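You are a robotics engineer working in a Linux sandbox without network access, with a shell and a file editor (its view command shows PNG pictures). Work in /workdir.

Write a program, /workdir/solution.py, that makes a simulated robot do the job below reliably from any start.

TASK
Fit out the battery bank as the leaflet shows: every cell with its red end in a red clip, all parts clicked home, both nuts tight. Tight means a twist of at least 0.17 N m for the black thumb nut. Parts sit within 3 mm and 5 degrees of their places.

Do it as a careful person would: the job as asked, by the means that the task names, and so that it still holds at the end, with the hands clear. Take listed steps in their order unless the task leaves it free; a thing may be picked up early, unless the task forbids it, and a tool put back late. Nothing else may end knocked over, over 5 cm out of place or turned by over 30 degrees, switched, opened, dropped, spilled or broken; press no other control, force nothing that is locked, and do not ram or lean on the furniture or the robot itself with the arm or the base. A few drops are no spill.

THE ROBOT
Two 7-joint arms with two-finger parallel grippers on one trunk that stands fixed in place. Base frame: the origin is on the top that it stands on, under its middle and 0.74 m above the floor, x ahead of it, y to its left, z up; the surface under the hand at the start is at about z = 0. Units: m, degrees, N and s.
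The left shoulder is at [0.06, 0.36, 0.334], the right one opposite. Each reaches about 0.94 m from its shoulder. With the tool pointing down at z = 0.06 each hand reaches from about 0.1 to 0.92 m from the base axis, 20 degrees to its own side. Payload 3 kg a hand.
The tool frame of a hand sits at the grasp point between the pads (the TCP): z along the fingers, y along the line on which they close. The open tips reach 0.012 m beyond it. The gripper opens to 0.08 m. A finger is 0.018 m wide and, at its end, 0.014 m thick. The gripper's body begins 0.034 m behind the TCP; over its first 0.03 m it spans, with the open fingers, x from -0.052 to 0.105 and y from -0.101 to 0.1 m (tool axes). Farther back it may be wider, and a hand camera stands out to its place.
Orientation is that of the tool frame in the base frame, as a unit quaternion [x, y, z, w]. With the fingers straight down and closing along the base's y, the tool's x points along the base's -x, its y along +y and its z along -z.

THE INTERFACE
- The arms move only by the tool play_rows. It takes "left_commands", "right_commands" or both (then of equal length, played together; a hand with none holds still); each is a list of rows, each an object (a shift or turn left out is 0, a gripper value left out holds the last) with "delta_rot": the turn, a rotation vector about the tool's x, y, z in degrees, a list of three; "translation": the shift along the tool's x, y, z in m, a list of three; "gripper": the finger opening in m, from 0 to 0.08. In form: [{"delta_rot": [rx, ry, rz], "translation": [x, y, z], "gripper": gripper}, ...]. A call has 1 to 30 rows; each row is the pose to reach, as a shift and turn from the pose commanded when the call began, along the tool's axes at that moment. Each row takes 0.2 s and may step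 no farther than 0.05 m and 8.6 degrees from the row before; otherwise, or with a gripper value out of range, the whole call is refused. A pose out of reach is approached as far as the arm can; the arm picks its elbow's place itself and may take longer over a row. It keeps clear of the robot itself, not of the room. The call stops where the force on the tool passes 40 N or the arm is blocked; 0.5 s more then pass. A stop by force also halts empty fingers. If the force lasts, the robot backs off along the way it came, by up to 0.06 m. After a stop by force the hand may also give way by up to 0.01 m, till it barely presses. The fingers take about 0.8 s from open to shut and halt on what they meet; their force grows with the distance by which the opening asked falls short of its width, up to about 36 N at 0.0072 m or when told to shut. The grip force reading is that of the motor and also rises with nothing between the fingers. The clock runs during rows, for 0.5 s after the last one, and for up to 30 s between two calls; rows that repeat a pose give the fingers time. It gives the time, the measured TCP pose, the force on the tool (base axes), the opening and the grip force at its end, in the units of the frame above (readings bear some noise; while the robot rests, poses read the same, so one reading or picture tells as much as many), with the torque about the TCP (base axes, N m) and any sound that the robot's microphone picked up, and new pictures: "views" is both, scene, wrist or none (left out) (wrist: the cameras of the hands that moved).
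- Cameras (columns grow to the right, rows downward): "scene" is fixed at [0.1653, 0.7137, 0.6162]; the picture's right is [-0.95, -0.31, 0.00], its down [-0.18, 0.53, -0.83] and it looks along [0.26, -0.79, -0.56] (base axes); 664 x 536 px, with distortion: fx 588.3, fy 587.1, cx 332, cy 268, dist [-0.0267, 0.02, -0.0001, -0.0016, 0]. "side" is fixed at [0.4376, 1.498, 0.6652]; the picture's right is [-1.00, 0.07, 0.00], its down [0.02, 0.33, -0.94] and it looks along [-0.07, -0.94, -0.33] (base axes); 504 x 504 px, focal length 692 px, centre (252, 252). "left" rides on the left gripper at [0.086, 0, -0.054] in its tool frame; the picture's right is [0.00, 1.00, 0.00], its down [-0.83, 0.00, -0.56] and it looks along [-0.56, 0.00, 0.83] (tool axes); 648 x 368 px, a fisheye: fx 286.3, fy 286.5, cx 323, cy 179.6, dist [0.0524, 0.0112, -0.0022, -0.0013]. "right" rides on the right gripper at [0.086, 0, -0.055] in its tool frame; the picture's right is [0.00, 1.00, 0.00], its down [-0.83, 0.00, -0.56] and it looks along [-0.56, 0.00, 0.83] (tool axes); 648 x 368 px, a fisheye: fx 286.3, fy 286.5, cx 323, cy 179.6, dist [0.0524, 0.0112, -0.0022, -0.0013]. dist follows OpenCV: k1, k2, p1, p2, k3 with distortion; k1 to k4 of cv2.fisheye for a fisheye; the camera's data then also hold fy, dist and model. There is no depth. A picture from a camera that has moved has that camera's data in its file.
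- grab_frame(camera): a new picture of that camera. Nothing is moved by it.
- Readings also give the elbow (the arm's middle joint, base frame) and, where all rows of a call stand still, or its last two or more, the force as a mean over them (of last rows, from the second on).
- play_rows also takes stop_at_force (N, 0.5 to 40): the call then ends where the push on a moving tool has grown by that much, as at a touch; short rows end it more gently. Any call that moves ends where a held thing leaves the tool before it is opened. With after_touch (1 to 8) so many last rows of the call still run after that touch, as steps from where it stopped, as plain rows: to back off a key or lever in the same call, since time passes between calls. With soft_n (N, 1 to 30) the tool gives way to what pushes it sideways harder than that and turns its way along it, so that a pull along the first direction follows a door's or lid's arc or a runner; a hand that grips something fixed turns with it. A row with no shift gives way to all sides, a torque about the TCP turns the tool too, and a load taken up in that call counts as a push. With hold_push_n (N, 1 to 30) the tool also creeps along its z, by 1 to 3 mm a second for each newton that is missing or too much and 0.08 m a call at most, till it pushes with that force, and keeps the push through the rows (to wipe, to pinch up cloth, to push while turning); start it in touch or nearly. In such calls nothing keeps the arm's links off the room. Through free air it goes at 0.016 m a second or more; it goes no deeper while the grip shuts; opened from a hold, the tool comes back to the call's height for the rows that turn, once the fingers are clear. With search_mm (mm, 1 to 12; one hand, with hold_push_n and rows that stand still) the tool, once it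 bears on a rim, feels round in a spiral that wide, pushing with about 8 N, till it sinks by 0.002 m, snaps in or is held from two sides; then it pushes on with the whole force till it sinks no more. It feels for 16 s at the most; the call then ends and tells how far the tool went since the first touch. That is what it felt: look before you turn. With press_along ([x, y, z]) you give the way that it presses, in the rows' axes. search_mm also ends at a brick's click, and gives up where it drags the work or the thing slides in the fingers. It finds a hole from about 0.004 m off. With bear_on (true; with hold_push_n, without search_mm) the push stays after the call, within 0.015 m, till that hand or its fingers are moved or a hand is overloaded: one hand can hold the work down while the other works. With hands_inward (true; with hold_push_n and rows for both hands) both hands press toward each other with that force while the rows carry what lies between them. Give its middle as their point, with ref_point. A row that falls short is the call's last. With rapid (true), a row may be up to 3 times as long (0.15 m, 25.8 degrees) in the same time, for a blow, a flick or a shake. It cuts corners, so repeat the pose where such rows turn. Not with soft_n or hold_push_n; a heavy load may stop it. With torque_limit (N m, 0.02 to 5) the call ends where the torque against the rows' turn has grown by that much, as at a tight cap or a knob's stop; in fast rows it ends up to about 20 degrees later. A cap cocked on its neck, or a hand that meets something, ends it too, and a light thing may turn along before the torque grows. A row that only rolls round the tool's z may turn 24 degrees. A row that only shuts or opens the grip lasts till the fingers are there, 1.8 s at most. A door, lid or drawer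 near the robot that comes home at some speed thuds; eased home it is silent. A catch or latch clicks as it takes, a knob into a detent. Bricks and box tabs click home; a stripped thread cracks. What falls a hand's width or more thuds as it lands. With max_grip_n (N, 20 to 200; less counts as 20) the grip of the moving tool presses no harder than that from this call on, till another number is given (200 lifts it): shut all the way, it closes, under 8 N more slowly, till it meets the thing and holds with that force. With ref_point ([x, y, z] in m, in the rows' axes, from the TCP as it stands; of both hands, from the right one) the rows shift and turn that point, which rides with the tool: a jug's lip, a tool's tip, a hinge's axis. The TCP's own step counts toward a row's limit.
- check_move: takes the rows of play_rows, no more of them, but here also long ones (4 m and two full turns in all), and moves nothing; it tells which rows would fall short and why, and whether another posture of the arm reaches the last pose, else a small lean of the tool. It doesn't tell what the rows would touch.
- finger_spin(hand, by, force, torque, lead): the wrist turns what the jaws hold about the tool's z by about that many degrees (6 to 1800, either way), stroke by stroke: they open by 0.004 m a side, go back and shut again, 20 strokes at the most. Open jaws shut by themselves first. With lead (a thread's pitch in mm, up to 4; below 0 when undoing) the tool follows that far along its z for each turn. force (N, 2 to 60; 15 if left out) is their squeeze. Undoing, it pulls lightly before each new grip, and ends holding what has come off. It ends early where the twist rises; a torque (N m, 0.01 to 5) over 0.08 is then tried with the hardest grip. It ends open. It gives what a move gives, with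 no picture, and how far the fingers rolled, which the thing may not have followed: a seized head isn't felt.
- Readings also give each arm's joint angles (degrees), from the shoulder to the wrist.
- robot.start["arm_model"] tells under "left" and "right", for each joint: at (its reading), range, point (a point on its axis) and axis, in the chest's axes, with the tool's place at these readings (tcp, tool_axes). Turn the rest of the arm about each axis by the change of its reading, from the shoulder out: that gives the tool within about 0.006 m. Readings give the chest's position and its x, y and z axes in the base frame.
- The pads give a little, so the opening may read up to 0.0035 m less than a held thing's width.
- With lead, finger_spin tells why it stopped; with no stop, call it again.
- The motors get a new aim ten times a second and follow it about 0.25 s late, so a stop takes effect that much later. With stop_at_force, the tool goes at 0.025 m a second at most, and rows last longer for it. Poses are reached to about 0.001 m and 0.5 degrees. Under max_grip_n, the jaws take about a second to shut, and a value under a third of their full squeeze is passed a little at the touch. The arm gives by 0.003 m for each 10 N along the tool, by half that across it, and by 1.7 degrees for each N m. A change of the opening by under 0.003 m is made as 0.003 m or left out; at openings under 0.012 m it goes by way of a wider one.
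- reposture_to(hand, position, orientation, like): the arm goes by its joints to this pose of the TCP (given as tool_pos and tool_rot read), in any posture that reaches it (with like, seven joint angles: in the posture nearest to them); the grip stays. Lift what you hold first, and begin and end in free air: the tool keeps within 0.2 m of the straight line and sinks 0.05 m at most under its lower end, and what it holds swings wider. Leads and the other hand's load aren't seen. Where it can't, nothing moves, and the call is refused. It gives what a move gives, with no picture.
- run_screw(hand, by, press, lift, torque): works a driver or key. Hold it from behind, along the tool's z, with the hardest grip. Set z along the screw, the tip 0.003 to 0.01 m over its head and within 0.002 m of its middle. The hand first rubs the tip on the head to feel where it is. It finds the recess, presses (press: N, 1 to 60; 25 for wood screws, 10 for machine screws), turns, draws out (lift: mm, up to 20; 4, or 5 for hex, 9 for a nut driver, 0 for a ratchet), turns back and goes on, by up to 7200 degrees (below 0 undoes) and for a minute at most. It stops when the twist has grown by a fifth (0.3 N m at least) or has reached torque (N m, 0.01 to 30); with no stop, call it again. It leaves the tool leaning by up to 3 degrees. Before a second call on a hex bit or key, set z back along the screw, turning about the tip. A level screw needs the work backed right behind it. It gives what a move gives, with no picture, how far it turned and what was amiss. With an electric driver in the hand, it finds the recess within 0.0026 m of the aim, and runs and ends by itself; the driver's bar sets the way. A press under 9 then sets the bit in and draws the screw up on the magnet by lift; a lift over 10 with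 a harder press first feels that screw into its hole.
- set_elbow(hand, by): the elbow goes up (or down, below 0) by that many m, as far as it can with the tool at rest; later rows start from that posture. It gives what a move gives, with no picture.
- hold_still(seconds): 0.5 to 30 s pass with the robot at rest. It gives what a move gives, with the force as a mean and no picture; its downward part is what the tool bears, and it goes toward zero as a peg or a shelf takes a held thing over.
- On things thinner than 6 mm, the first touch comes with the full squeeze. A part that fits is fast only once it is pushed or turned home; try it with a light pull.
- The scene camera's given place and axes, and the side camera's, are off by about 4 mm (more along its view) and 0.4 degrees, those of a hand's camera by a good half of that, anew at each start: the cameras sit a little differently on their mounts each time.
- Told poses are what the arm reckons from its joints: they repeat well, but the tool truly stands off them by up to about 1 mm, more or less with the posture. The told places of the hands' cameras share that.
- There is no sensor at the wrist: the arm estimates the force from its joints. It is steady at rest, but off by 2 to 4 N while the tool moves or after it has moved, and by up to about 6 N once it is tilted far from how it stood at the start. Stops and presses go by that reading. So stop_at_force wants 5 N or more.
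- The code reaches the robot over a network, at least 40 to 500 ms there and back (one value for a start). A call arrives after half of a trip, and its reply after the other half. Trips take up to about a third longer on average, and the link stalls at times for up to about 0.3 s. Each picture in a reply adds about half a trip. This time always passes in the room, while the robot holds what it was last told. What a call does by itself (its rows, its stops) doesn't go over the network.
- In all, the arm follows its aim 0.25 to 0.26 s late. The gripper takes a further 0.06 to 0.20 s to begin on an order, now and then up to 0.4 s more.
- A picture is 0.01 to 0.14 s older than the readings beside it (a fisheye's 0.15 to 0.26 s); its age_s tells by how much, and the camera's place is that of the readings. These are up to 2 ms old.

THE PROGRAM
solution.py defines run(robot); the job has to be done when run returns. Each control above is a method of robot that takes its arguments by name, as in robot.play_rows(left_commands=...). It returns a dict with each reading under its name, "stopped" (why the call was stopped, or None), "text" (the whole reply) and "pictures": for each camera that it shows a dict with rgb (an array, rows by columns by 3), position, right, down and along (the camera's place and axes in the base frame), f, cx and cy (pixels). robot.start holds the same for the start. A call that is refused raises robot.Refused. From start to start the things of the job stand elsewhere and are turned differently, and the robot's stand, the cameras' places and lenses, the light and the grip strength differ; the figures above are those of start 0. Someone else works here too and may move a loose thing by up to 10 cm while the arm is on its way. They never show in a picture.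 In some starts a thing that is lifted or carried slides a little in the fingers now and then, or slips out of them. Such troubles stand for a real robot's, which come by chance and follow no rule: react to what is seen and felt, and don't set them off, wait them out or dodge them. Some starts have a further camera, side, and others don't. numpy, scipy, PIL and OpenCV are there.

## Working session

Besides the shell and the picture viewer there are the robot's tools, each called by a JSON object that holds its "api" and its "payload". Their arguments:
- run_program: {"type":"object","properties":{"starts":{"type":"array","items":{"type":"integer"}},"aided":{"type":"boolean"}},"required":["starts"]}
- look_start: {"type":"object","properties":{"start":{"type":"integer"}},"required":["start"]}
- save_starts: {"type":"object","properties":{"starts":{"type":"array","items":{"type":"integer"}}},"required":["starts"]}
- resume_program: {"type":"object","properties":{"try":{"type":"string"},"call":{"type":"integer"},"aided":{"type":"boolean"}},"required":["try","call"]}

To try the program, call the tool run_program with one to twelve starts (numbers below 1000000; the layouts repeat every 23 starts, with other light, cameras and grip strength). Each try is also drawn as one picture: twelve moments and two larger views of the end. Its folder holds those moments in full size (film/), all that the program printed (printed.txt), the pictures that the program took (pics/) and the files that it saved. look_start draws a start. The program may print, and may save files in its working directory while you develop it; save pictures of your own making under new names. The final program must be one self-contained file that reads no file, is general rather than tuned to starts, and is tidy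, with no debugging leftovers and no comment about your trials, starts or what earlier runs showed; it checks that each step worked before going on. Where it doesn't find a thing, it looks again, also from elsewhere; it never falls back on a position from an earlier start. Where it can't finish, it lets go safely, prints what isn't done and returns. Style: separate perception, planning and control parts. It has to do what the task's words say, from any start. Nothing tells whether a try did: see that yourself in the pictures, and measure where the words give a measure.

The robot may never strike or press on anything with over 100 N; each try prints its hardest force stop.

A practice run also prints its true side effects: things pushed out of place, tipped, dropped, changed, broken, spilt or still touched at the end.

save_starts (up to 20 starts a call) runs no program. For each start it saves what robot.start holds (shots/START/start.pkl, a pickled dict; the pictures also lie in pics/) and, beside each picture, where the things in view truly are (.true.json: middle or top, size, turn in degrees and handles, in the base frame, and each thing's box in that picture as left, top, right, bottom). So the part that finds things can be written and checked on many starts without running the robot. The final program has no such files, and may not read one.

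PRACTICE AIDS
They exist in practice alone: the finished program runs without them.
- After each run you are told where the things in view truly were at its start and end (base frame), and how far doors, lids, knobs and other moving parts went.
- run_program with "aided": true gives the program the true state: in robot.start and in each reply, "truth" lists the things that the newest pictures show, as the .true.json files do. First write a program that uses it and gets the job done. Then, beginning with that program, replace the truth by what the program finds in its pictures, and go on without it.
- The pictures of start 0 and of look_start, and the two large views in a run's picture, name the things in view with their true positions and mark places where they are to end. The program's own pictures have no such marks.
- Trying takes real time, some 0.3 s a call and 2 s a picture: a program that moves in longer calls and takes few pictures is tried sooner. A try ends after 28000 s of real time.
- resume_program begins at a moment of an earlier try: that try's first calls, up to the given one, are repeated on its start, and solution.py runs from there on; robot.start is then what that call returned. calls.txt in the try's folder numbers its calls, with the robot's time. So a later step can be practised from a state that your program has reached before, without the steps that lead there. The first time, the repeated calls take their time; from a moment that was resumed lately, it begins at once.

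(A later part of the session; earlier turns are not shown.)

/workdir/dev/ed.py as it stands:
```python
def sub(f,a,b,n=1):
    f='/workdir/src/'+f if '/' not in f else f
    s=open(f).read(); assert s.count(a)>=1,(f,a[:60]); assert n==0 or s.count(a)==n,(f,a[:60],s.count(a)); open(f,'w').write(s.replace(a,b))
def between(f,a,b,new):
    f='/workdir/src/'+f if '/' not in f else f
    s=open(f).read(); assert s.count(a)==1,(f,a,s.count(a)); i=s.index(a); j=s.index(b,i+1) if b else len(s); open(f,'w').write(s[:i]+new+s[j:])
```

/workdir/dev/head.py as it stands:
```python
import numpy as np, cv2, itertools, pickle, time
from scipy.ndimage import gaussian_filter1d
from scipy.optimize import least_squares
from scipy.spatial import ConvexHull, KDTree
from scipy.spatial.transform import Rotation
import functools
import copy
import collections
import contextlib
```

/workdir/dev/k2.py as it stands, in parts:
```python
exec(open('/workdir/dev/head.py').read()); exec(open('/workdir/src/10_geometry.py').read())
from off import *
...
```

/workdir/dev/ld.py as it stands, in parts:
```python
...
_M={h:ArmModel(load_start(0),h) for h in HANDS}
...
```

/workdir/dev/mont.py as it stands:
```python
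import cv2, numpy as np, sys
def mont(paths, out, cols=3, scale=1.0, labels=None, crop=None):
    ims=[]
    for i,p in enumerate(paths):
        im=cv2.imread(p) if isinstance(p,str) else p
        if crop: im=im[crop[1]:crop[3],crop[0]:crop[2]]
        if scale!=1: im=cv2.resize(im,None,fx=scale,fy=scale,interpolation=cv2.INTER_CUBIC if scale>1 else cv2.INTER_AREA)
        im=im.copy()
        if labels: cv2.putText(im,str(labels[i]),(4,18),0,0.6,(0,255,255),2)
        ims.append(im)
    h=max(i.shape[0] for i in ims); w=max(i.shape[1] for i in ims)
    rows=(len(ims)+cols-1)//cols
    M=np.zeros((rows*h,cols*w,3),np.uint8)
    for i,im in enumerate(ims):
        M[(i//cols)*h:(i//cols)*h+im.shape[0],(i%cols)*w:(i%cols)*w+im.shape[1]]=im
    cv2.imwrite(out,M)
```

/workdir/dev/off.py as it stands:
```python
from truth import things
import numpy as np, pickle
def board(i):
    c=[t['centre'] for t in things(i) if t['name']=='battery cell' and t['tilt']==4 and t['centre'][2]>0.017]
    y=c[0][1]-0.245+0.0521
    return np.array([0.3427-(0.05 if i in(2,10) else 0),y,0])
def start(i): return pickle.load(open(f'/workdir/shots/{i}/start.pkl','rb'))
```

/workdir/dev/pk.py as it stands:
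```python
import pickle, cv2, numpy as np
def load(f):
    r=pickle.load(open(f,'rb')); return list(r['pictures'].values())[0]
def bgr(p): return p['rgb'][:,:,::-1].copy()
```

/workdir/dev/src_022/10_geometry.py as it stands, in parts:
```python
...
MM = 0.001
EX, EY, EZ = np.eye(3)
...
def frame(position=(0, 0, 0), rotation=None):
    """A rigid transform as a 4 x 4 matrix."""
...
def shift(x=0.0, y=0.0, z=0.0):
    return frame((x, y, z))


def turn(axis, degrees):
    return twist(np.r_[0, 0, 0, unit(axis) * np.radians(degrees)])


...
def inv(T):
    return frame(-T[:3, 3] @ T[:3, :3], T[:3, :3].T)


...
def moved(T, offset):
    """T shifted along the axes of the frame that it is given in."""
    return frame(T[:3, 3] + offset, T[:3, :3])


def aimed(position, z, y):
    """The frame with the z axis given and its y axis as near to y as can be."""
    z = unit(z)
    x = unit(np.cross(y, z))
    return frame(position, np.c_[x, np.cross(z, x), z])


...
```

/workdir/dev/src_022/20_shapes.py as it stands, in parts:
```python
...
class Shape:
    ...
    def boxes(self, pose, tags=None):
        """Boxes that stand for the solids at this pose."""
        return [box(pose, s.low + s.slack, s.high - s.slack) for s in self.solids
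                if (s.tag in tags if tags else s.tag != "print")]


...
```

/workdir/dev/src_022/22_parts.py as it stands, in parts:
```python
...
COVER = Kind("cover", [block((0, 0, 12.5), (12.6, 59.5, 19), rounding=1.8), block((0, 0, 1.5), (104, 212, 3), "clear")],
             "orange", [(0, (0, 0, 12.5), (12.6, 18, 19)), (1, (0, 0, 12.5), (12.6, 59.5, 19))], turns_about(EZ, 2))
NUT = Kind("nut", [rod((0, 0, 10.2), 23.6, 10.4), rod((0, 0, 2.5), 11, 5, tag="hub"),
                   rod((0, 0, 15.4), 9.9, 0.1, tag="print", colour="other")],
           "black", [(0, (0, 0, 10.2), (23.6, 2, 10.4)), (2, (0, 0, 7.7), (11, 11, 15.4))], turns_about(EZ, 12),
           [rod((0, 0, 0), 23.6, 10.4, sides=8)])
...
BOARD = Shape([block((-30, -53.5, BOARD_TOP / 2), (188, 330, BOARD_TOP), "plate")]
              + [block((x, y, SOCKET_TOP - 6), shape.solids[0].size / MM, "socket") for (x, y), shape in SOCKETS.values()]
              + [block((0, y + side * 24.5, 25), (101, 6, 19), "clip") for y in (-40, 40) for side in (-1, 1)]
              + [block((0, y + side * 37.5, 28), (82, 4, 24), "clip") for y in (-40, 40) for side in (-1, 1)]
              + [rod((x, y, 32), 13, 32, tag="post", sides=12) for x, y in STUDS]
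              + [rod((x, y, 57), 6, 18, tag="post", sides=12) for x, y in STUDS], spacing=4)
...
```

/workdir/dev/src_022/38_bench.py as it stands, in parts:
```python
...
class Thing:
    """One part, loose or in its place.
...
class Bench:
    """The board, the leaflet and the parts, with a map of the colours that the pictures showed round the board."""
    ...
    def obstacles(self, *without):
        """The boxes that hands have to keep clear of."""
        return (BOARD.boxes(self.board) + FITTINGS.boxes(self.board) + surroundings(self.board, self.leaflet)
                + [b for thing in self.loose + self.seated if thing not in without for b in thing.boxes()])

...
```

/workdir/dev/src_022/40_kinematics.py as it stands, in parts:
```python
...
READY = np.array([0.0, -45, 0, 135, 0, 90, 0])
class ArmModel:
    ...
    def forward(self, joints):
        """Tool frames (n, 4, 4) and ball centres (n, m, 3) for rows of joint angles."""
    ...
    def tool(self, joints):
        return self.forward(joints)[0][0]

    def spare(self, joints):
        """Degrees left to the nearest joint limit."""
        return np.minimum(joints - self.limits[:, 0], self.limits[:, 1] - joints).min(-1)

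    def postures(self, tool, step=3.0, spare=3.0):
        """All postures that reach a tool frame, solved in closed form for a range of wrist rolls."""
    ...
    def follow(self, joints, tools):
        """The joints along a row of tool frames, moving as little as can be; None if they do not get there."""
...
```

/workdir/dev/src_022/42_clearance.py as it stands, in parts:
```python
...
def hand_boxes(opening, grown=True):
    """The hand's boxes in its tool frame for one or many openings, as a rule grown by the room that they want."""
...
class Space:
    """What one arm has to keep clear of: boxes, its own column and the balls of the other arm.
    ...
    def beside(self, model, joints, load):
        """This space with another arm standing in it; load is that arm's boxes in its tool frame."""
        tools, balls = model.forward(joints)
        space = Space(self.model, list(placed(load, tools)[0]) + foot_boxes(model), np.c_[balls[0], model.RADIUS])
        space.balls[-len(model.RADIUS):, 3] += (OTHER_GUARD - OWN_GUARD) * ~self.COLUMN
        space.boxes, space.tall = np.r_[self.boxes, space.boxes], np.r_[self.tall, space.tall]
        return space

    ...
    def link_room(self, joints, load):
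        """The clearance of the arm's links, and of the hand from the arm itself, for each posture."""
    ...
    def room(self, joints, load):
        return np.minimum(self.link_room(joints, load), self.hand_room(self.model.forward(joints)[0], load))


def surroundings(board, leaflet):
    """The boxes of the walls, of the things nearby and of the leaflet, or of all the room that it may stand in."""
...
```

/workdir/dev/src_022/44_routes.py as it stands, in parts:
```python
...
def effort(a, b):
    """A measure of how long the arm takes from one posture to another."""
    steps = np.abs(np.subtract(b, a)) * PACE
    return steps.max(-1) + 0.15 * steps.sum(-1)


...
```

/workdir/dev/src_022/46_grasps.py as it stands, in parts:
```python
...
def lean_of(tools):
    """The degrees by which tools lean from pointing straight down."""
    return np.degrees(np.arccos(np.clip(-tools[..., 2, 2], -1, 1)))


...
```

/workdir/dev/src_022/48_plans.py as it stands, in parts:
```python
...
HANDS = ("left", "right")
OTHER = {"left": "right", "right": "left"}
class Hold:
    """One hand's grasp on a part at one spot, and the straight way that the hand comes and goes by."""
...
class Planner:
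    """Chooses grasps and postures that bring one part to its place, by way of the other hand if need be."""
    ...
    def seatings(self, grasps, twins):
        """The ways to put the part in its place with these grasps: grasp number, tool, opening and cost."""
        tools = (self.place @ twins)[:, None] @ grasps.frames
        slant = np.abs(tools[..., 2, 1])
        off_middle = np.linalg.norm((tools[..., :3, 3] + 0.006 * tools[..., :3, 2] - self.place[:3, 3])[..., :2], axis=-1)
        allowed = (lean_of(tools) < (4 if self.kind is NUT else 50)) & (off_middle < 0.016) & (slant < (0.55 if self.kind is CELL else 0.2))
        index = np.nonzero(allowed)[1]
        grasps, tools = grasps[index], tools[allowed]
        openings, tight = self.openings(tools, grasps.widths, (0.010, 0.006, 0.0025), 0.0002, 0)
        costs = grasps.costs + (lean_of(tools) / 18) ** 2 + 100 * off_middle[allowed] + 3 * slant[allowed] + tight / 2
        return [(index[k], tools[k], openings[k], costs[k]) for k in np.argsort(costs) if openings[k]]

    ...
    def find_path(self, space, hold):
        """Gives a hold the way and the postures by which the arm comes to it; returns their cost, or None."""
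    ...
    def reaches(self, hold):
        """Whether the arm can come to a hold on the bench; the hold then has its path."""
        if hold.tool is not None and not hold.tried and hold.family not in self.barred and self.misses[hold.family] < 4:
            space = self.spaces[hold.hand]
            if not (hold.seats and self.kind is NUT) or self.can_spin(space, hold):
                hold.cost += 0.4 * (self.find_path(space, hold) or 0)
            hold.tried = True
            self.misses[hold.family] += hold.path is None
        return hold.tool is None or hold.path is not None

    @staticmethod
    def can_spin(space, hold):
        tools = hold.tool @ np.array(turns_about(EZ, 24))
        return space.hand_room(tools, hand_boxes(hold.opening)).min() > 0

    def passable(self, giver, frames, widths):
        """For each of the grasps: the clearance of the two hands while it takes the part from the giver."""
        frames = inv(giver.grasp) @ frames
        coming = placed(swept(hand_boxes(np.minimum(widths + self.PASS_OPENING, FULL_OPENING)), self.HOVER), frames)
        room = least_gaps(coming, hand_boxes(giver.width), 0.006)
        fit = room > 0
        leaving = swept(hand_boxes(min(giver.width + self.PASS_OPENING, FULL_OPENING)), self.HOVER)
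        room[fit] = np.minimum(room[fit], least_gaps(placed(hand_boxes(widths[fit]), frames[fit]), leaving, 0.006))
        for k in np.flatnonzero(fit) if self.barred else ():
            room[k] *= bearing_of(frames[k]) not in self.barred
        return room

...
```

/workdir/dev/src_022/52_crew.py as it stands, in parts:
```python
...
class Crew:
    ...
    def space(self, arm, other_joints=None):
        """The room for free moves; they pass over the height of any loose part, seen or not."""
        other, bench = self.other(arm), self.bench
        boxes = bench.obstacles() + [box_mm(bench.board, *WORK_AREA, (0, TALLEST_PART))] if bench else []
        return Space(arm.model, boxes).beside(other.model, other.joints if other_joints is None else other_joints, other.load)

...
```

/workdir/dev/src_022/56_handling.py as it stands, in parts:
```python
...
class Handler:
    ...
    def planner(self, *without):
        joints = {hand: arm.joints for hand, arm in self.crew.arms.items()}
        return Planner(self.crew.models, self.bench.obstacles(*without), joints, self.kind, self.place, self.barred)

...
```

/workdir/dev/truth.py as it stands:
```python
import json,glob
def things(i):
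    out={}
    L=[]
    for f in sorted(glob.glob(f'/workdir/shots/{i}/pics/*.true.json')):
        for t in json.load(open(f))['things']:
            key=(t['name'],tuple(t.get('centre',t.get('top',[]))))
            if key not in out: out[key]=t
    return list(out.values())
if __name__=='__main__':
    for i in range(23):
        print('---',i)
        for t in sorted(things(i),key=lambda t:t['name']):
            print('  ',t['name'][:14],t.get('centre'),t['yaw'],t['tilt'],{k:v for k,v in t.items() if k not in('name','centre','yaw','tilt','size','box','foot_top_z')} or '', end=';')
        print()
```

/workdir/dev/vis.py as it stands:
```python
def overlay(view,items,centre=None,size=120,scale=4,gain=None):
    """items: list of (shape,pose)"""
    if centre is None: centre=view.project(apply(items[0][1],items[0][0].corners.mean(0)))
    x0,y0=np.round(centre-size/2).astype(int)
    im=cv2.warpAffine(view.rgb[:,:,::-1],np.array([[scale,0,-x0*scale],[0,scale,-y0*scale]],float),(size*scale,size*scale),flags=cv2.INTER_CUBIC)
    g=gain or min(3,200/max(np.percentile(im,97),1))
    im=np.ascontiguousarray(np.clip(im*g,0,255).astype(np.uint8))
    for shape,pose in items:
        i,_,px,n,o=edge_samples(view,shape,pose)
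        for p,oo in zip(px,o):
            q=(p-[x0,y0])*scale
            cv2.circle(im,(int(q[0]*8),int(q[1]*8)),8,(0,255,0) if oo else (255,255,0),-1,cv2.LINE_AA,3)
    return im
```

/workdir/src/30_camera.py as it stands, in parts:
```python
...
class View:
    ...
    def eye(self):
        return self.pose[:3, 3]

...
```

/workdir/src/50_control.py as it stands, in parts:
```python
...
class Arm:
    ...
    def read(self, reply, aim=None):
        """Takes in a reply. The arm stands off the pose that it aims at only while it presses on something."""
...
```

```bash
cd /workdir; ls runs | tail -8; cat dev/lg.sh; grep -h "fing" runs/023_start*/log.txt | cut -c1-260 | head -30; cat dev/x.py | head -40; cat dev/xb.sh
```

```text
022_start26
022_start32
022_start35
022_start37
023_start26
023_start32
023_start35
023_start37
#!/bin/bash
# lg.sh RUN STEP [lines] [skip] : compact log of a step
awk "/=== step $2 /{f=1} /=== step $(($2+1)) /{f=0} f" /workdir/runs/$1/log.txt | grep -v " repo .*\] *$" | sed -e "s/'stop_at_force'/saf/; s/the force on the tool changed by as much as was asked[^']*/F/; s/array(//; s/'//g; s/  */ /g; s/\[ /[/g" | cut -c1-170 | tail -n +${4:-1} | head -${3:-50}
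  #298 636 fing r {'by': 1000.0} p [ -0.5 -94.5  74.8] f [0.6 0.8 2.4] w 22.7  {'stopped': 'the force on the tool passed its limit at 40 N (the readings are from ', 'fingers rolled': 830.0, 'strokes': 6}
  #299 663 fing r {'by': 1000.0} p [ -0.6 -95.1  76.2] f [-1.5  0.7  5. ] w 22.7  {'stopped': 'the force on the tool passed its limit at 40 N (the readings are from ', 'fingers rolled': 132.0, 'strokes': 4}
  #300 676 fing r {'by': 1000.0} p [ -0.9 -95.2  76.2] f [ 1.  -0.1  2.8] w 22.7  {'stopped': 'the arm has no room for the strokes', 'fingers rolled': 1.0, 'strokes': 4}
  #301 679 fing r {'by': 1000.0} p [ -1.1 -95.2  76.7] f [-1.3  1.   5.9] w 22.7  {'stopped': 'the force on the tool passed its limit at 40 N (the readings are from ', 'fingers rolled': 21.0, 'strokes': 1}
  #685 1392 fing r {'by': 1000.0} p [-1.6 92.7 73.3] f [-0.5  0.1  1. ] w 23.0  {'stopped': 'the force on the tool passed its limit at 40 N (the readings are from ', 'fingers rolled': 44.0, 'strokes': 2}
  #686 1408 fing r {'by': 1000.0} p [-1.8 93.3 78.5] f [ 0.1 -1.5  4.4] w 22.7  {'stopped': 'the force on the tool passed its limit at 55 N (the readings are from ', 'fingers rolled': 179.0, 'strokes': 3}
  #687 1469 fing r {'by': 1000.0} p [-0.6 93.1 79.9] f [1.6 0.7 0.9] w 35.6  {'fingers rolled': 1000.0, 'strokes': 7}
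  #688 1534 fing r {'by': 1000.0} p [-0.4 93.6 77.7] f [ 0.3  0.  -0.8] w 35.3  {'stopped': 'the twist at the wrist rose to the torque asked for', 'fingers rolled': 897.0, 'strokes': 7}
  #281 615 fing r {'by': 1000.0} p [ -0.4 -93.1  67.4] f [ 0.3 -0.4  0.5] w 37.1  {'fingers rolled': 1000.0, 'strokes': 7}
  #282 679 fing r {'by': 1000.0} p [ -1.1 -93.9  66.2] f [1.6 0.7 0.1] w 37.1  {'fingers rolled': 990.0, 'strokes': 7}
  #283 719 fing r {'by': 1000.0} p [ -1.2 -93.5  67.8] f [0.6 2.  2.1] w 36.7  {'stopped': 'the twist at the wrist rose to the torque asked for', 'fingers rolled': 184.0, 'strokes': 5}
  #328 836 fing r {'by': 1000.0} p [-0.7 94.5 75.5] f [0.5 1.7 3.9] w 22.7  {'stopped': 'the force on the tool passed its limit at 40 N (the readings are from ', 'fingers rolled': 350.0, 'strokes': 4}
  #329 863 fing r {'by': 1000.0} p [-0.5 94.7 80.3] f [2.  0.  1.1] w 22.7  {'stopped': 'the force on the tool passed its limit at 40 N (the readings are from ', 'fingers rolled': 402.0, 'strokes': 4}
  #330 913 fing r {'by': 1000.0} p [-1.6 95.4 81.8] f [0.2 1.  3.8] w 0.0  {'stopped': 'the force on the tool passed its limit at 40 N (the readings are from ', 'fingers rolled': 578.0, 'strokes': 5}
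  #331 915 fing r {'by': 1000.0} p [-1.7 95.5 81.8] f [0.4 0.9 1.1] w 0.0  {'stopped': 'the jaws are shut, and hold nothing'}
  #501 651 fing r {'by': 1000.0} p [  0.6 -93.8  69.7] f [-1.  -1.   0.8] w 36.0  {'fingers rolled': 1000.0, 'strokes': 7}
  #502 713 fing r {'by': 1000.0} p [  0.7 -93.3  67.5] f [-0.4  0.   1.3] w 35.6  {'fingers rolled': 990.0, 'strokes': 7}
  #503 746 fing r {'by': 1000.0} p [  0.9 -93.8  67.4] f [0.2 0.1 1.5] w 36.6  {'stopped': 'the twist at the wrist rose to the torque asked for', 'fingers rolled': 172.0, 'strokes': 4}
  #527 840 fing r {'by': 1000.0} p [ 0.7 93.8 70.4] f [-1.7 -0.3  1.2] w 37.0  {'fingers rolled': 1000.0, 'strokes': 7}
  #528 903 fing r {'by': 1000.0} p [ 0.4 93.7 68. ] f [ 0.1 -0.2  1.4] w 37.0  {'fingers rolled': 950.0, 'strokes': 6}
  #529 944 fing r {'by': 1000.0} p [ 0.7 93.3 67.7] f [-0.6 -0.5  1.6] w 35.6  {'stopped': 'the twist at the wrist rose to the torque asked for', 'fingers rolled': 208.0, 'strokes': 5}
  #342 822 fing r {'by': 1000.0} p [ -0.  -93.7  66.4] f [-0.3 -0.9  0.5] w 37.1  {'fingers rolled': 494.0, 'strokes': 9}
  #343 891 fing r {'by': 1000.0} p [ -0.3 -93.6  68.2] f [-0.5  0.1  1. ] w 36.0  {'fingers rolled': 1000.0, 'strokes': 7}
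  #344 917 fing r {'by': 1000.0} p [ -0.  -93.   72.7] f [ 0.1 -2.9 -0.6] w 23.0  {'stopped': 'the force on the tool passed its limit at 40 N (the readings are from ', 'fingers rolled': 372.0, 'strokes': 3}
  #345 944 fing r {'by': 1000.0} p [  0.1 -92.8  73.1] f [-2.3  0.8  2.3] w 23.0  {'stopped': 'the force on the tool passed its limit at 40 N (the readings are from ', 'fingers rolled': 341.0, 'strokes': 3}
  #813 2156 fing r {'by': 1000.0} p [-0.5 94.1 67.7] f [-1.1  0.6  0.5] w 23.0  {'stopped': 'the arm has no room for the strokes', 'fingers rolled': 384.0, 'strokes': 8}
  #814 2181 fing r {'by': 1000.0} p [-0.5 94.4 68.1] f [-2.9 -0.8  5.2] w 23.0  {'stopped': 'the force on the tool passed its limit at 40 N (the readings are from ', 'fingers rolled': 87.0, 'strokes': 6}
  #815 2210 fing r {'by': 1000.0} p [ 0.  93.9 67.8] f [-3.1 -2.3  8.1] w 23.0  {'stopped': 'the arm has no room for the strokes', 'fingers rolled': 75.0, 'strokes': 6}
  #816 2213 fing r {'by': 1000.0} p [ 0.1 93.8 67.4] f [ 2.4 -1.8 -2.7] w 23.0  {'stopped': 'the arm has no room for the strokes', 'strokes': 3}

np.set_printoptions(precision=4,suppress=True,linewidth=200)
class X:
    def __init__(s,robot,hand):
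        s.r=robot; s.h=hand; s.m=ArmModel(robot.start,hand) if 'arm_model' in robot.start else ArmModel(START0,hand); s.read(robot.start); s.cmd=s.pose.copy()
    def read(s,r):
        s.last=r; h=s.h
        s.pose=frame(r[h+'_tool_pos'],Rotation.from_quat(r[h+'_tool_rot']).as_matrix()); s.q=np.array(r[h+'_joint angles']); s.w=r[h+'_width']; s.f=np.array(r[h+'_ft_force'])
    def say(s,tag):
        r=s.last; h=s.h
        extra={k:v for k,v in r.items() if not k.startswith(('left_','right_','chest')) and k not in('text','pictures','truth','time','stopped')}
        print(tag,'t',r['time'],'p',(s.pose[:3,3]*1000).round(1),'f',s.f,'w',s.w,'g',r[h+'_gripper_force'],'stop',r['stopped'],extra or '')
    def play(s,rows,**k):
        s.read(s.r.play_rows(**{s.h+'_commands':rows},**k))
    def line(s,T,g=None,step=0.03,extra=0,**k):
        d=untwist(inv(s.cmd)@T); n=int(max(1,np.ceil(np.linalg.norm(d[:3])/step),np.ceil(np.degrees(np.linalg.norm(d[3:]))/8)))
        rows=[dict(translation=[float(x) for x in d[:3]*min(1,i/n)],delta_rot=[float(x) for x in np.degrees(d[3:])*min(1,i/n)],**({} if g is None else {'gripper':g})) for i in range(1,n+1+extra)]
        s.play(rows,**k)
        s.cmd=s.pose.copy() if s.last['stopped'] or 'hold_push_n' in k else T.copy()
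    def grip(s,g,**k): s.play([dict(gripper=g)],**k)
    def best(s,T):
        c=s.m.postures(T,1.5,5); 
        if not len(c): return None
        return c[np.argmin(np.abs(c-s.q).sum(1)+2*np.abs(c[:,2])-3*np.minimum(s.m.spare(c),30))]
    def joint(s,q):
        T=s.m.tool(q)
        s.read(s.r.reposture_to(hand=s.h,position=[float(x) for x in T[:3,3]],orientation=[float(x) for x in Rotation.from_matrix(T[:3,:3]).as_quat()],like=[float(x) for x in q])); s.cmd=T
    def shot(s,name,cam=None):
        r=s.r.grab_frame(camera=cam or s.h); r['pose']=s.pose; pickle.dump(r,open(name+'.pkl','wb')); return r
def down(p,yaw=0,pitch=0): return frame(p)@turn(EZ,yaw)@turn(EY,180+pitch)
B=np.array([0.3427,0.0521,0])
def Bp(x,y,z): return B+np.array([x,y,z])*MM
START0={'arm_model': {'left': {'range': [[-164.0, 164.0], [-99.0, 99.0], [-164.0, 164.0], [6.0, 174.0], [-164.0, 164.0], [-33.0, 179.0], [-209.0, 119.0]], 'point': [[0.06, 0.36, 0.0], [0.06, 0.36, 0.0], [0.0981, 0.349, 0.3135], [0.1746, 0.32, 0.3032], [0.5162, 0.1895, 0.1598], [0.5162, 0.1895, 0.1598], [0.5983, 0.1578, 0.0528]]}, 'right': {'range': [[-164.0, 164.0], [-99.0, 99.0], [-164.0, 164.0], [6.0, 174.0], [-164.0, 164.0], [-33.0, 179.0], [-209.0, 119.0]], 'point': [[0.06, -0.36, 0.0], [0.06, -0.36, 0.0], [0.0684, -0.3593, 0.3159], [0.15, -0.3474, 0.3137], [0.5211, -0.2932, 0.1969], [0.5211, -0.2932, 0.1969], [0.608, -0.2804, 0.0898]]}}, 'chest position': [-0.0001, -0.0001, 0.3338]}
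#!/bin/bash
cd /workdir; cat dev/head.py src/[1-8]*.py $1 > solution.py
```

```bash
cd /workdir; grep -n -B9 "#298 " runs/023_start26/log.txt | cut -c1-220; sed -n 296,300p runs/023_start26/calls.txt | cut -c1-200; ls runs/023_start26 | head; grep -B8 "#342 " runs/023_start37/log.txt | grep repo | tail -1 | cut -c1-200;  grep -B8 "#813 " runs/023_start37/log.txt | grep repo | tail -1| cut -c1-200; grep -B8 "#328 " runs/023_start32/log.txt | grep repo | tail -1| cut -c1-200; grep -B8 "#281 " runs/023_start32/log.txt | grep repo | tail -1| cut -c1-200; grep -B8 "#685 " runs/023_start26/log.txt | grep repo | tail -1| cut -c1-200; cat dev/rv.py | head -30
```

```text
264-held nut view 289 [ 0.3 -0.4  0.4  0.   1.   0. ] q 0.39  0.9s
265-  #290 561 play r {'stop_at_force': 8, 'n': 3, 'd': array([-0.2,  1.1, 21.7])} p [  0.1 -92.4  87.7] f [ 1.4 -0.2  2.2] w 22.7  
266-  #291 563 play r {'stop_at_force': 8, 'n': 14, 'd': array([ 0.3, -0.1, 25.2])} p [  0.3 -93.3  82.6] f [1.4 0.2 2.5] w 22.7  {'stopped': 'the force on the tool changed by as much as was asked; the commanded p'}
267-  #292 564 play r {'n': 4, 'd': array([ -0. ,   0.2, -26.7])} p [  0.6 -92.4 109.7] f [ 0.8 -0.5  0. ] w 22.7  
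268-held nut view 293 [0.2 0.1 0.2 0.1 0.4 0. ] q 0.37  0.9s
269-  #294 567 play r {'stop_at_force': 8, 'n': 3, 'd': array([-0. , -0.7, 22.2])} p [  0.1 -93.   87.2] f [0.8 0.3 2.2] w 22.7  
270-  #295 570 play r {'stop_at_force': 6, 'n': 14, 'd': array([ 0.5, -0. , 23.8])} p [ -0.9 -93.6  76.3] f [-0.6 -1.5  4.1] w 22.7  {'stopped': 'the force on the tool changed by as much as was asked; the commanded p'}
271-  #296 578 play r {'hold_push_n': 12, 'search_mm': 3.0, 'n': 3, 'd': array([0., 0., 0.])} p [ -1.3 -93.7  75.4] f [-0.5  2.   4. ] w 22.7  {'stopped': 'it sank and bears again, or is held from two sides; the commande
272-  #297 580 play r {'stop_at_force': 8, 'n': 8, 'd': array([ 0.2, -0.4, 12.8])} p [ -1.3 -93.8  75.5] f [ 0.7 -1.   1. ] w 22.7  {'stopped': 'the force on the tool changed by as much as was asked; the commanded p'}
273:  #298 636 fing r {'by': 1000.0} p [ -0.5 -94.5  74.8] f [0.6 0.8 2.4] w 22.7  {'stopped': 'the force on the tool passed its limit at 40 N (the readings are from ', 'fingers rolled': 830.0, 'strokes': 6}
296 579.7 s play_rows
297 636.5 s finger_spin
298 663.4 s finger_spin
299 675.5 s finger_spin
300 679.1 s finger_spin
calls.txt
film
film.png
log.txt
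pics
printed.txt
rec.pkl
solution.py
from ld import *
from ld import _M
import json,os
exec(open('/workdir/dev/vis.py').read())
class Run:
    def __init__(s,name):
        s.dir=glob.glob(f'/workdir/runs/{name}')[0]; s.meta,s.rec=pickle.load(open(s.dir+'/rec.pkl','rb'))
        files=sorted(f for f in os.listdir(s.dir+'/pics') if f.endswith('.png') and not f.startswith('000_'))
        s.files=dict(zip(sorted(s.meta),sorted(files,key=lambda f:int(f.split('_')[0]))))
    def view(s,n):
        m=s.meta[n]; f=s.dir+'/pics/'+s.files[n]; p=json.load(open(f[:-4]+'.json')); p['rgb']=cv2.imread(f)[:,:,::-1]
        V=View(p,m['hand']); assert np.abs(V.pose-m['pose'])[:3,3].max()<9e-3,(n,f)
        V.pose=m['pose']; V.hands=list(np.float64(m['hands'])); V.balls=np.float64(m['balls']); V.boxes=np.float64(m['boxes']); V.tones=m['tones']; V.tool=m['tool']; V.truth=m['truth']; V.call=n
        return V
    def state(s,call):
        return [r[3] for r in s.rec if r[0]=='state' and r[2]<=call][-1]
    def bench(s,call):
        st=s.state(call); b=Bench(st['board'],POLE+foot_boxes(_M['left'])+foot_boxes(_M['right'])); b.leaflet=st['leaflet']
        b.loose=[Thing(KINDS[n],T,c,0,i) for n,T,c,i in st['loose']]; b.seated=[Thing(KINDS[n],T) for n,T in st['seated']]; return b
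```

```bash
cd /workdir; for r in "26 298" "26 685" "32 281" "32 328" "35 501" "35 527" "37 342" "37 813"; do set -- $r; awk "/#$2 /{exit} /repo r/{l=\$0} END{print \"$1 $2\", l}" runs/023_start$1/log.txt | cut -c1-170; done; sed -n 1,12p dev/ld.py
```

```text
26 298   #288 559 repo r  p [ -0.8 -93.3 109. ] f [2.4 1.1 1.5] w 22.7 [-79 -39  84 169  70  41  -2] 
26 685   #675 1365 repo r  p [ -0.2  94.9 105.2] f [1.4 2.6 1.3] w 23.2 [134  36 -94 167  70  39  65] 
32 281   #271 538 repo r  p [ -0.5 -95.5 105.6] f [2.4 1.  0. ] w 23.1 [-61  -5  30 167   8  18 -69] 
32 328   #318 795 repo r  p [  0.3  93.3 105.9] f [1.2 0.6 1.2] w 23.1 [-60 -37  82 171  70  39  15] 
35 501   #497 585 repo r  p [ -0.5 -94.5 104.9] f [ 1.2 -0.7  1.5] w 22.8 [-61  17  89 161 -44  25 -52] 
35 527   #517 764 repo r  p [ -0.7  93.5 105.5] f [ 0.7 -1.   0.2] w 23.1 [ 32  16  22 138 -13  27   4] 
37 342   #332 734 repo r  p [  0.3 -95.3 105.8] f [-0.4 -3.3  0.3] w 23.4 [ 11  -6 -48 167 -15  18  68] 
37 813   #803 2093 repo r  p [  1.3  93.2 106.5] f [-1.6  1.   1.3] w 22.7 [ 122   32 -100  171   66   35  -42] 
import glob,sys
sys.path.insert(0,'/workdir/dev')
exec(open('/workdir/dev/head.py').read())
for _f in sorted(glob.glob('/workdir/src/[1-8]*.py')): exec(compile(open(_f).read(),_f,'exec'))
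from off import board as true_board, start as load_start
from truth import things
from mont import mont
from pk import load as loadpic, bgr
np.set_printoptions(precision=4,suppress=True,linewidth=200)
def data(i):
    return pickle.load(open(sorted(glob.glob(f'/workdir/runs/*_start{i}/data.pkl'))[-1],'rb'))
def raw_views(i):
```

```bash
cd /workdir; cat > dev/n1.py <<'E'
from ld import *
from ld import _M
np.set_printoptions(precision=1)
m=_M['right']; sp=Space(m,[])
for tag,q in [('26a bad',[-79,-39,84,169,70,41,-2]),('26b bad',[134,36,-94,167,70,39,65]),('32a ok',[-61,-5,30,167,8,18,-69]),('32b bad',[-60,-37,82,171,70,39,15]),('35a ok',[-61,17,89,161,-44,25,-52]),('37a half',[11,-6,-48,167,-15,18,68])]:
    q=np.array(q,float); T=m.tool(q); T=moved(T,-EZ*0.03); q=m.follow(q,[T])[0]
    print(tag,q)
    for sg in (-1,1):
        p=m.follow(q,[T@turn(EZ,sg*a) for a in range(20,181,20)])
        if p is None: print('  none'); continue
        r=sp.link_room(p,hand_boxes(0.032))*1000
        print('  ',sg,'q4',p[::2,3],'room',r[::2],'end',p[-1])
E
python dev/n1.py
```

```text
26a bad [-90.3 -33.1  96.8 167.2  75.9  33.4  -6.5]
   -1 q4 [167.5 168.4 170.  171.8 172.9] room [108.8 108.8 108.8  93.6  80.2] end [ -82.    -6.4   76.3  172.9   31.    10.5 -157. ]
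   1 q4 [167.  166.7 166.5 166.4 166.4] room [108.8 108.8 108.8 102.6  95.7] end [-87.5 -50.4  97.6 166.4  85.2  49.5 170.3]
26b bad [121.6  30.8 -80.3 165.1  75.7  31.7  60.4]
   -1 q4 [165.4 166.4 168.1 170.1 171.5] room [ 78.9 105.7 105.7 105.7  98.7] end [114.5   3.  -86.7 171.5  23.3   8.8 -84.6]
   1 q4 [164.9 164.6 164.5 164.4 164.3] room [48.  26.3 12.   2.7 -3.5] end [125.7  48.1 -81.1 164.3  85.2  47.9 237.1]
32a ok [-64.2   3.4  28.5 166.2  -8.7  11.4 -57.4]
   -1 q4 [166.2 166.1 166.  165.8 165.3] room [106.4 106.4 106.4 106.4 106.4] end [ -97.2    6.6   56.8  165.3  -26.2   12.8 -225.1]
   1 q4 [166.3 166.3 166.3 166.3 166.3] room [106.4 106.4 106.4 106.4 106.4] end [-41.9   3.    8.  166.3  -2.4  11.2 118.2]
32b bad [-73.  -29.5  96.  169.   75.8  30.   10.2]
   -1 q4 [169.4 170.5 172.2 173.7 174.6] room [106.5 106.5  83.4  59.2  59.1] end [ -58.8   -5.8   69.8  174.6   33.2    9.3 -141.8]
   1 q4 [168.8 168.5 168.3 168.2 168.2] room [94.8 72.  56.1 44.4 35.6] end [-70.2 -47.1  97.2 168.2  85.5  46.5 186.7]
35a ok [-34.4  14.5  61.7 160.  -45.7  18.1 -50.3]
   -1 q4 [159.3 157.9 156.9 156.2 155.8] room [107.1 101.7  96.1  95.5  96.1] end [ -54.9   43.9   76.7  155.8  -77.8   43.7 -211.1]
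   1 q4 [160.7 161.7 162.3 162.6 162.9] room [107.1 107.1 107.1 107.1 107.1] end [  6.6   5.8  28.2 162.9 -13.4  12.2 106.8]
37a half [ 13.8   4.5 -42.3 166.2  15.5  11.3  46.8]
   -1 q4 [166.3 166.4 166.5 166.5 166.5] room [105.2 105.2 105.2 105.2 105.2] end [ -15.     3.3  -16.6  166.5    4.5   10.8 -125.5]
   1 q4 [166.1 165.7 164.9 163.6 162. ] room [105.2 105.2 105.2 105.2 105.2] end [ 52.1  18.7 -70.7 162.   56.8  21.2 197.9]
```

```bash
cd /workdir; cat >> dev/n1.py <<'E'
def sig(q):
    F=m.forward(q+np.r_[np.zeros((1,7)),np.eye(7)*0.01])[0]; s=inv(F[0])@F[1:]
    J=np.c_[s[:,:3,3],s[:,2,1],s[:,0,2],s[:,1,0]].T/np.radians(0.01)
    return np.linalg.svd(J)[1][-1]
print()
for tag,q in [('26a bad',[-79,-39,84,169,70,41,-2]),('26b bad',[134,36,-94,167,70,39,65]),('32a ok',[-61,-5,30,167,8,18,-69]),('32b bad',[-60,-37,82,171,70,39,15]),('35a ok',[-61,17,89,161,-44,25,-52]),('35b ok',[32,16,22,138,-13,27,4]),('37a half',[11,-6,-48,167,-15,18,68]),('37b bad',[122,32,-100,171,66,35,-42])]:
    q=np.array(q,float); T=m.tool(q); T=moved(T,-EZ*0.03); q=m.follow(q,[T])[0]
    P=np.r_[m.follow(q,[T@turn(EZ,-a) for a in range(20,181,20)])[::-2],[q],m.follow(q,[T@turn(EZ,a) for a in range(20,181,20)])[::2]]
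    print(tag,np.array([sig(x) for x in P])*1000)
E
python dev/n1.py | tail -8; grep -h -A3 "fing r" runs/023_start26/log.txt runs/023_start37/log.txt| grep -m6 repo | cut -c1-150; python - <<'E'
import json,glob
print(open('/workdir/runs/023_start26/printed.txt').read()[:1500])
E
```

```text
26a bad [ 22.9  25.1  32.8  47.1  62.3  68.9  75.3  85.4  93.   98.8 103.4]
26b bad [  7.8  14.9  27.1  43.9  60.5  67.6  74.5  85.4  93.4  99.6 104.4]
32a ok [ 25.3  27.7  32.4  38.5  45.5  49.5  53.9  63.8  75.8  90.3 107.8]
32b bad [25.5 25.1 27.9 38.1 52.4 58.9 65.4 75.6 83.  88.7 93.1]
35a ok [114.6 101.3  84.5  65.9  50.2  44.7  40.9  38.3  41.1  47.6  57.3]
35b ok [149.5 142.6 142.  148.9 164.  175.  188.1 216.7 225.5 208.1 179.5]
37a half [74.  61.1 50.7 42.1 34.9 31.8 29.3 26.  26.9 34.  47.9]
37b bad [23.7 22.2 22.  26.1 38.  45.6 54.  67.9 77.8 85.2 90.8]
no cover is to be found
Trying again: the nut has slipped out of the right hand.
Trying again: the nut did not find its way in.
Trying again: the nut did not find its way in.
Trying again: the nut did not find its way in.
Trying again: the nut did not find its way in.
Trying again: the nut did not find its way in.
Trying again: the nut did not find its way in.
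Trying again: the nut did not find its way in.
Trying again: the nut could not be brought to its place as it was held.
Trying again: the nut did not find its way in.
the nut could not be put in its place
Trying again: the black relay did not find its way in.
Trying again: the black relay did not find its way in.
Trying again: the left arm has no way to where it is needed.
Traceback (most recent call last):
  File "solution.py", line 2254, in feel_for_hole
    self.play([np.zeros(6)] * 3, hold_push_n=push, search_mm=reach / MM, press_along=as_list(-self.told[2, :3]))
    ~~~~~~~~~^^^^^^^^^^^^^^^^^^^^^^^^^^^^^^^^^^^^^^^^^^^^^^^^^^^^^^^^^^^^^^^^^^^^^^^^^^^^^^^^^^^^^^^^^^^^^^^^^^^
  File "solution.py", line 2234, in play
    self.read(self.robot.play_rows(**{self.hand + "_commands": rows}, **options), aim)
              ~~~~~~~~~~~~~~~~~~~~^^^^^^^^^^^^^^^^^^^^^^^^^^^^^^^^^^^^^^^^^^^^^^
  File "solution.py", line 2833, in g
    if _S['t']>CAP: raise SystemError('time cap')
                    ^^^^^^^^^^^^^^^^^^^^^^^^^^^^^
SystemError: time cap
0:104 1:39 2:30 3:36 4:34 5:33 6:FAIL 7:FAIL 8:249 9:225 10:86 11:94 12:43 13:64 1
```

```bash
cd /workdir; cat > dev/n2.py <<'E'
from ld import *
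from ld import _M
np.set_printoptions(precision=0)
def roll_range(space,joints,load,least=4):
    tool=space.model.tool(joints); reach=[]
    for way in (-10,10):
        q,count=joints[None],0
        while count<17:
            q=space.model.follow(q[0],[tool@turn(EZ,way*(count+1))])
            if q is None or space.model.spare(q)[0]<least or space.link_room(q,load)[0]<0.004: break
            count+=1
        reach.append(way*count)
    return reach
for bx,by in [(343,-248),(343,-348),(343,-448),(293,-297),(292,-399)]:
    B=shift(bx*MM,by*MM)
    for sy in (-94,94):
        for hand in HANDS:
            m=_M[hand]; sp=Space(m,BOARD.boxes(B)+surroundings(B,None)).beside(_M[OTHER[hand]],READY,hand_boxes(0.08)); load=hand_boxes(0.032)
            P=np.concatenate([m.postures(B@shift(0,sy*MM,0.0685)@turn(EZ,yaw)@turn(EY,180),3,4.5) for yaw in range(0,360,45)])
            P=P[(np.abs(P[:,6]+45)<25)&(P[:,3]>40)]
            if len(P): P=P[sp.link_room(P,load)>0.01]
            if not len(P): print(bx,by,sy,hand,'none'); continue
            c=0.15*effort(READY,P)+0.12*np.maximum(16-m.spare(P),0); P=P[np.argsort(c)]
            print(bx,by,sy,hand,len(P),[(P[k],roll_range(sp,P[k],load)) for k in (0,len(P)//3)].__repr__().replace('array','').replace(' ','').replace('.',''), 'minq4 %.0f'%P[:,3].min())
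E
python dev/n2.py
```

```text
343 -248 -94 left 23 [(([67,57,1,69,-1,54,-22]),[-140,170]),(([55,59,20,68,-21,56,-58]),[-170,150])] minq4 65
343 -248 -94 right 8 [(([-68,-49,100,167,89,48,-52]),[-150,160]),(([112,49,-80,167,89,48,-52]),[-150,160])] minq4 167
343 -248 94 left 36 [(([59,31,2,119,-2,31,-28]),[-160,170]),(([32,35,29,117,-29,34,-54]),[-170,160])] minq4 112
343 -248 94 right 71 [(([-49,28,69,158,-68,28,-52]),[-150,170]),(([131,-28,-111,158,-68,28,-52]),[-150,160])] minq4 156
343 -348 -94 left none
343 -348 -94 right 20 [(([85,35,-79,166,81,34,-24]),[-170,140]),(([-95,-35,101,166,81,34,-70]),[-140,170])] minq4 166
343 -348 94 left 32 [(([65,42,0,97,-0,41,-24]),[-150,170]),(([43,46,25,96,-26,44,-54]),[-170,160])] minq4 91
343 -348 94 right 20 [(([-58,-40,102,164,82,39,-34]),[-170,90]),(([115,22,-75,166,70,23,-28]),[-100,140])] minq4 164
343 -448 -94 left none
343 -448 -94 right 81 [(([60,36,-74,159,77,36,-40]),[-170,150]),(([-116,21,68,161,-63,22,-34]),[-170,170])] minq4 158
343 -448 94 left 20 [(([68,60,0,64,-0,56,-22]),[-140,170]),(([60,61,14,63,-14,57,-60]),[-170,150])] minq4 60
343 -448 94 right 6 [(([-76,-30,100,168,79,30,-52]),[-100,160]),(([-79,-22,101,169,73,23,-48]),[-40,160])] minq4 168
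293 -297 -94 left 9 [(([66,67,13,53,-13,62,-58]),[-20,150]),(([53,73,41,51,-43,68,-48]),[-160,150])] minq4 50
293 -297 -94 right none
293 -297 94 left 34 [(([66,33,1,114,-1,33,-22]),[-150,170]),(([39,38,29,112,-29,37,-48]),[-170,170])] minq4 108
293 -297 94 right 4 [(([-43,-29,100,168,79,29,-64]),[-80,170]),(([-45,-21,101,169,73,22,-60]),[-30,170])] minq4 168
292 -399 -94 left none
292 -399 -94 right none
292 -399 94 left 20 [(([74,47,-4,88,4,45,-22]),[-10,170]),(([52,50,22,88,-23,47,-52]),[-150,160])] minq4 84
292 -399 94 right none
```

```bash
cd /workdir; cp -r src dev/src_023; cat > /tmp/e1.py <<'E'
import sys; sys.path.insert(0,'/workdir/dev')
from ed import *
# geometry
sub('10_geometry.py','''def aimed(position, z, y):''','''def screwed(T, degrees):
    """T turned on the spot, clockwise as seen from above."""
    return frame(T[:3, 3], turn(-EZ, degrees)[:3, :3] @ T[:3, :3])


def aimed(position, z, y):''')
# plans
sub('48_plans.py','''(lean_of(tools) < (4 if self.kind is NUT else 50))''','''(lean_of(tools) < 50)''')
between('48_plans.py','''            space = self.spaces[hold.hand]
            if not (hold.seats''','''            hold.tried = True''','''            hold.cost += 0.4 * (self.find_path(self.spaces[hold.hand], hold) or 0)
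''')
between('48_plans.py','''    @staticmethod
    def can_spin''','''    def passable''','')
E
cat dev/ed.py; python /tmp/e1.py; sed -n '/def reaches/,/def passable/p' src/48_plans.py
```

```text
def sub(f,a,b,n=1):
    f='/workdir/src/'+f if '/' not in f else f
    s=open(f).read(); assert s.count(a)>=1,(f,a[:60]); assert n==0 or s.count(a)==n,(f,a[:60],s.count(a)); open(f,'w').write(s.replace(a,b))
def between(f,a,b,new):
    f='/workdir/src/'+f if '/' not in f else f
    s=open(f).read(); assert s.count(a)==1,(f,a,s.count(a)); i=s.index(a); j=s.index(b,i+1) if b else len(s); open(f,'w').write(s[:i]+new+s[j:])
    def reaches(self, hold):
        """Whether the arm can come to a hold on the bench; the hold then has its path."""
        if hold.tool is not None and not hold.tried and hold.family not in self.barred and self.misses[hold.family] < 4:
            hold.cost += 0.4 * (self.find_path(self.spaces[hold.hand], hold) or 0)
            hold.tried = True
            self.misses[hold.family] += hold.path is None
        return hold.tool is None or hold.path is not None

    def passable(self, giver, frames, widths):
```

```bash
cd /workdir; cat > src/48_turns.py <<'E'


# ======================================================================================
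# Planning: turning a nut
# ======================================================================================

NUT_WIDTH = 0.0236
# The shortest and the longest stroke of the hand (degrees).
SHORT_STROKE, LONG_STROKE = 40, 170


def stroke_from(space, joints, load):
    """The stroke that a hand can make on the spot while its joints keep off their ends: its start and length (degrees)."""
    tool, ends = space.model.tool(joints), []
    for step in (-10, 10):
        end, path = 0, joints[None]
        while abs(end) < 2 * LONG_STROKE:
            path = space.model.follow(path[0], [screwed(tool, end + step)])
            if path is None or space.model.spare(path)[0] < 4.5 or path[0, 3] < 40 or space.room(path, load)[0] < 0.002:
                break
            end += step
        ends.append(end)
    length = min(ends[1] - ends[0], LONG_STROKE)
    return max((sum(ends) - length) / 2, -LONG_STROKE), length


def turning_hold(planner):
    """The hold for turning a nut at any height on its stud: as upright as can be, with an easy arm and long strokes."""
    found = []
    for lean in (0, 6, 12, 18):
        for hand, yaw, pitch in itertools.product(HANDS, range(0, 360, 30), {lean, -lean}):
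            grasp = shift(z=0.0175) @ turn(EZ, yaw) @ turn(EY, 180 + pitch)
            hold = Hold(hand, grasp, NUT_WIDTH, lean / 6, planner.place @ grasp, NUT_WIDTH + 0.008, (EZ * 0.04,))
            if planner.reaches(hold):
                length = stroke_from(planner.spaces[hand], hold.path[-1], hand_boxes(hold.opening))[1]
                if length >= SHORT_STROKE:
                    found.append((hold.cost + 3 * LONG_STROKE / length + 0.15 * max(hold.path[-1, 3] - 155, 0), length, hold))
        if any(length == LONG_STROKE for _, length, _ in found):
            break
    return min(found, key=lambda option: option[0], default=[None])[-1]
E
cat > dev/n2.py <<'E'
from ld import *
from ld import _M
np.set_printoptions(precision=0)
for bx,by in [(343,52),(343,-48),(343,-248),(343,-348),(343,-448),(293,-297),(292,-399)]:
    B=shift(bx*MM,by*MM); b=Bench(B,[]); b.seated=[Thing(COVER,B@shift(z=0.048))]
    for sy in (-94,94):
        t=time.time(); p=Planner(_M,b.obstacles(),{h:READY for h in HANDS},NUT,B@shift(0,sy*MM,0.051)); h=turning_hold(p)
        print(bx,by,sy,h and (h.hand,round(float(lean_of(h.tool))),h.path[-1],stroke_from(p.spaces[h.hand],h.path[-1],hand_boxes(h.opening))),'%.1fs'%(time.time()-t))
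E
export OMP_NUM_THREADS=1 OPENBLAS_NUM_THREADS=1; python dev/n2.py
```

```text
343 52 -94 ('right', 0, array([ 48.,  13.,   0., 151.,  -0.,  16., -12.]), (-120.0, 170)) 1.7s
343 52 94 ('right', 0, array([ 61.,  30.,  -0., 120.,   0.,  30.,   0.]), (-135.0, 170)) 1.7s
343 -48 -94 ('left', 0, array([ 61.,  29.,  -0., 121.,   0.,  30.,   0.]), (-35.0, 170)) 1.6s
343 -48 94 ('left', 0, array([ 47.,  13.,   1., 151.,  -1.,  16., -12.]), (-50.0, 170)) 1.6s
343 -248 -94 ('left', 0, array([68., 57., -0., 69.,  0., 54.,  8.]), (-30.0, 170)) 1.4s
343 -248 94 ('left', 0, array([ 60.,  31.,   1., 119.,  -1.,  31.,   2.]), (-30.0, 170)) 1.7s
343 -348 -94 ('right', 0, array([ 84.,  31., -78., 166.,  78.,  31.,  -8.]), (-90.0, 170)) 0.6s
343 -348 94 ('left', 0, array([66., 42., -0., 97.,  0., 41.,  5.]), (-30.0, 170)) 1.6s
343 -448 -94 ('right', 0, array([ 53.,  24., -70., 161.,  66.,  25.,  11.]), (-155.0, 170)) 0.9s
343 -448 94 ('left', 0, array([69., 60., -1., 64.,  1., 56.,  8.]), (-30.0, 170)) 1.4s
293 -297 -94 ('left', 0, array([ 62.,  68.,  20.,  52., -21.,  63., -10.]), (-20.0, 170)) 0.5s
293 -297 94 ('left', 0, array([ 67.,  33.,   1., 114.,  -1.,  33.,   8.]), (-25.0, 170)) 1.4s
292 -399 -94 ('right', 6, array([ 77.,  40., -82., 168.,  76.,  43., -49.]), (-50.0, 130)) 1.3s
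292 -399 94 ('left', 0, array([70., 47.,  0., 88., -0., 45., 11.]), (10.0, 170)) 0.7s
```

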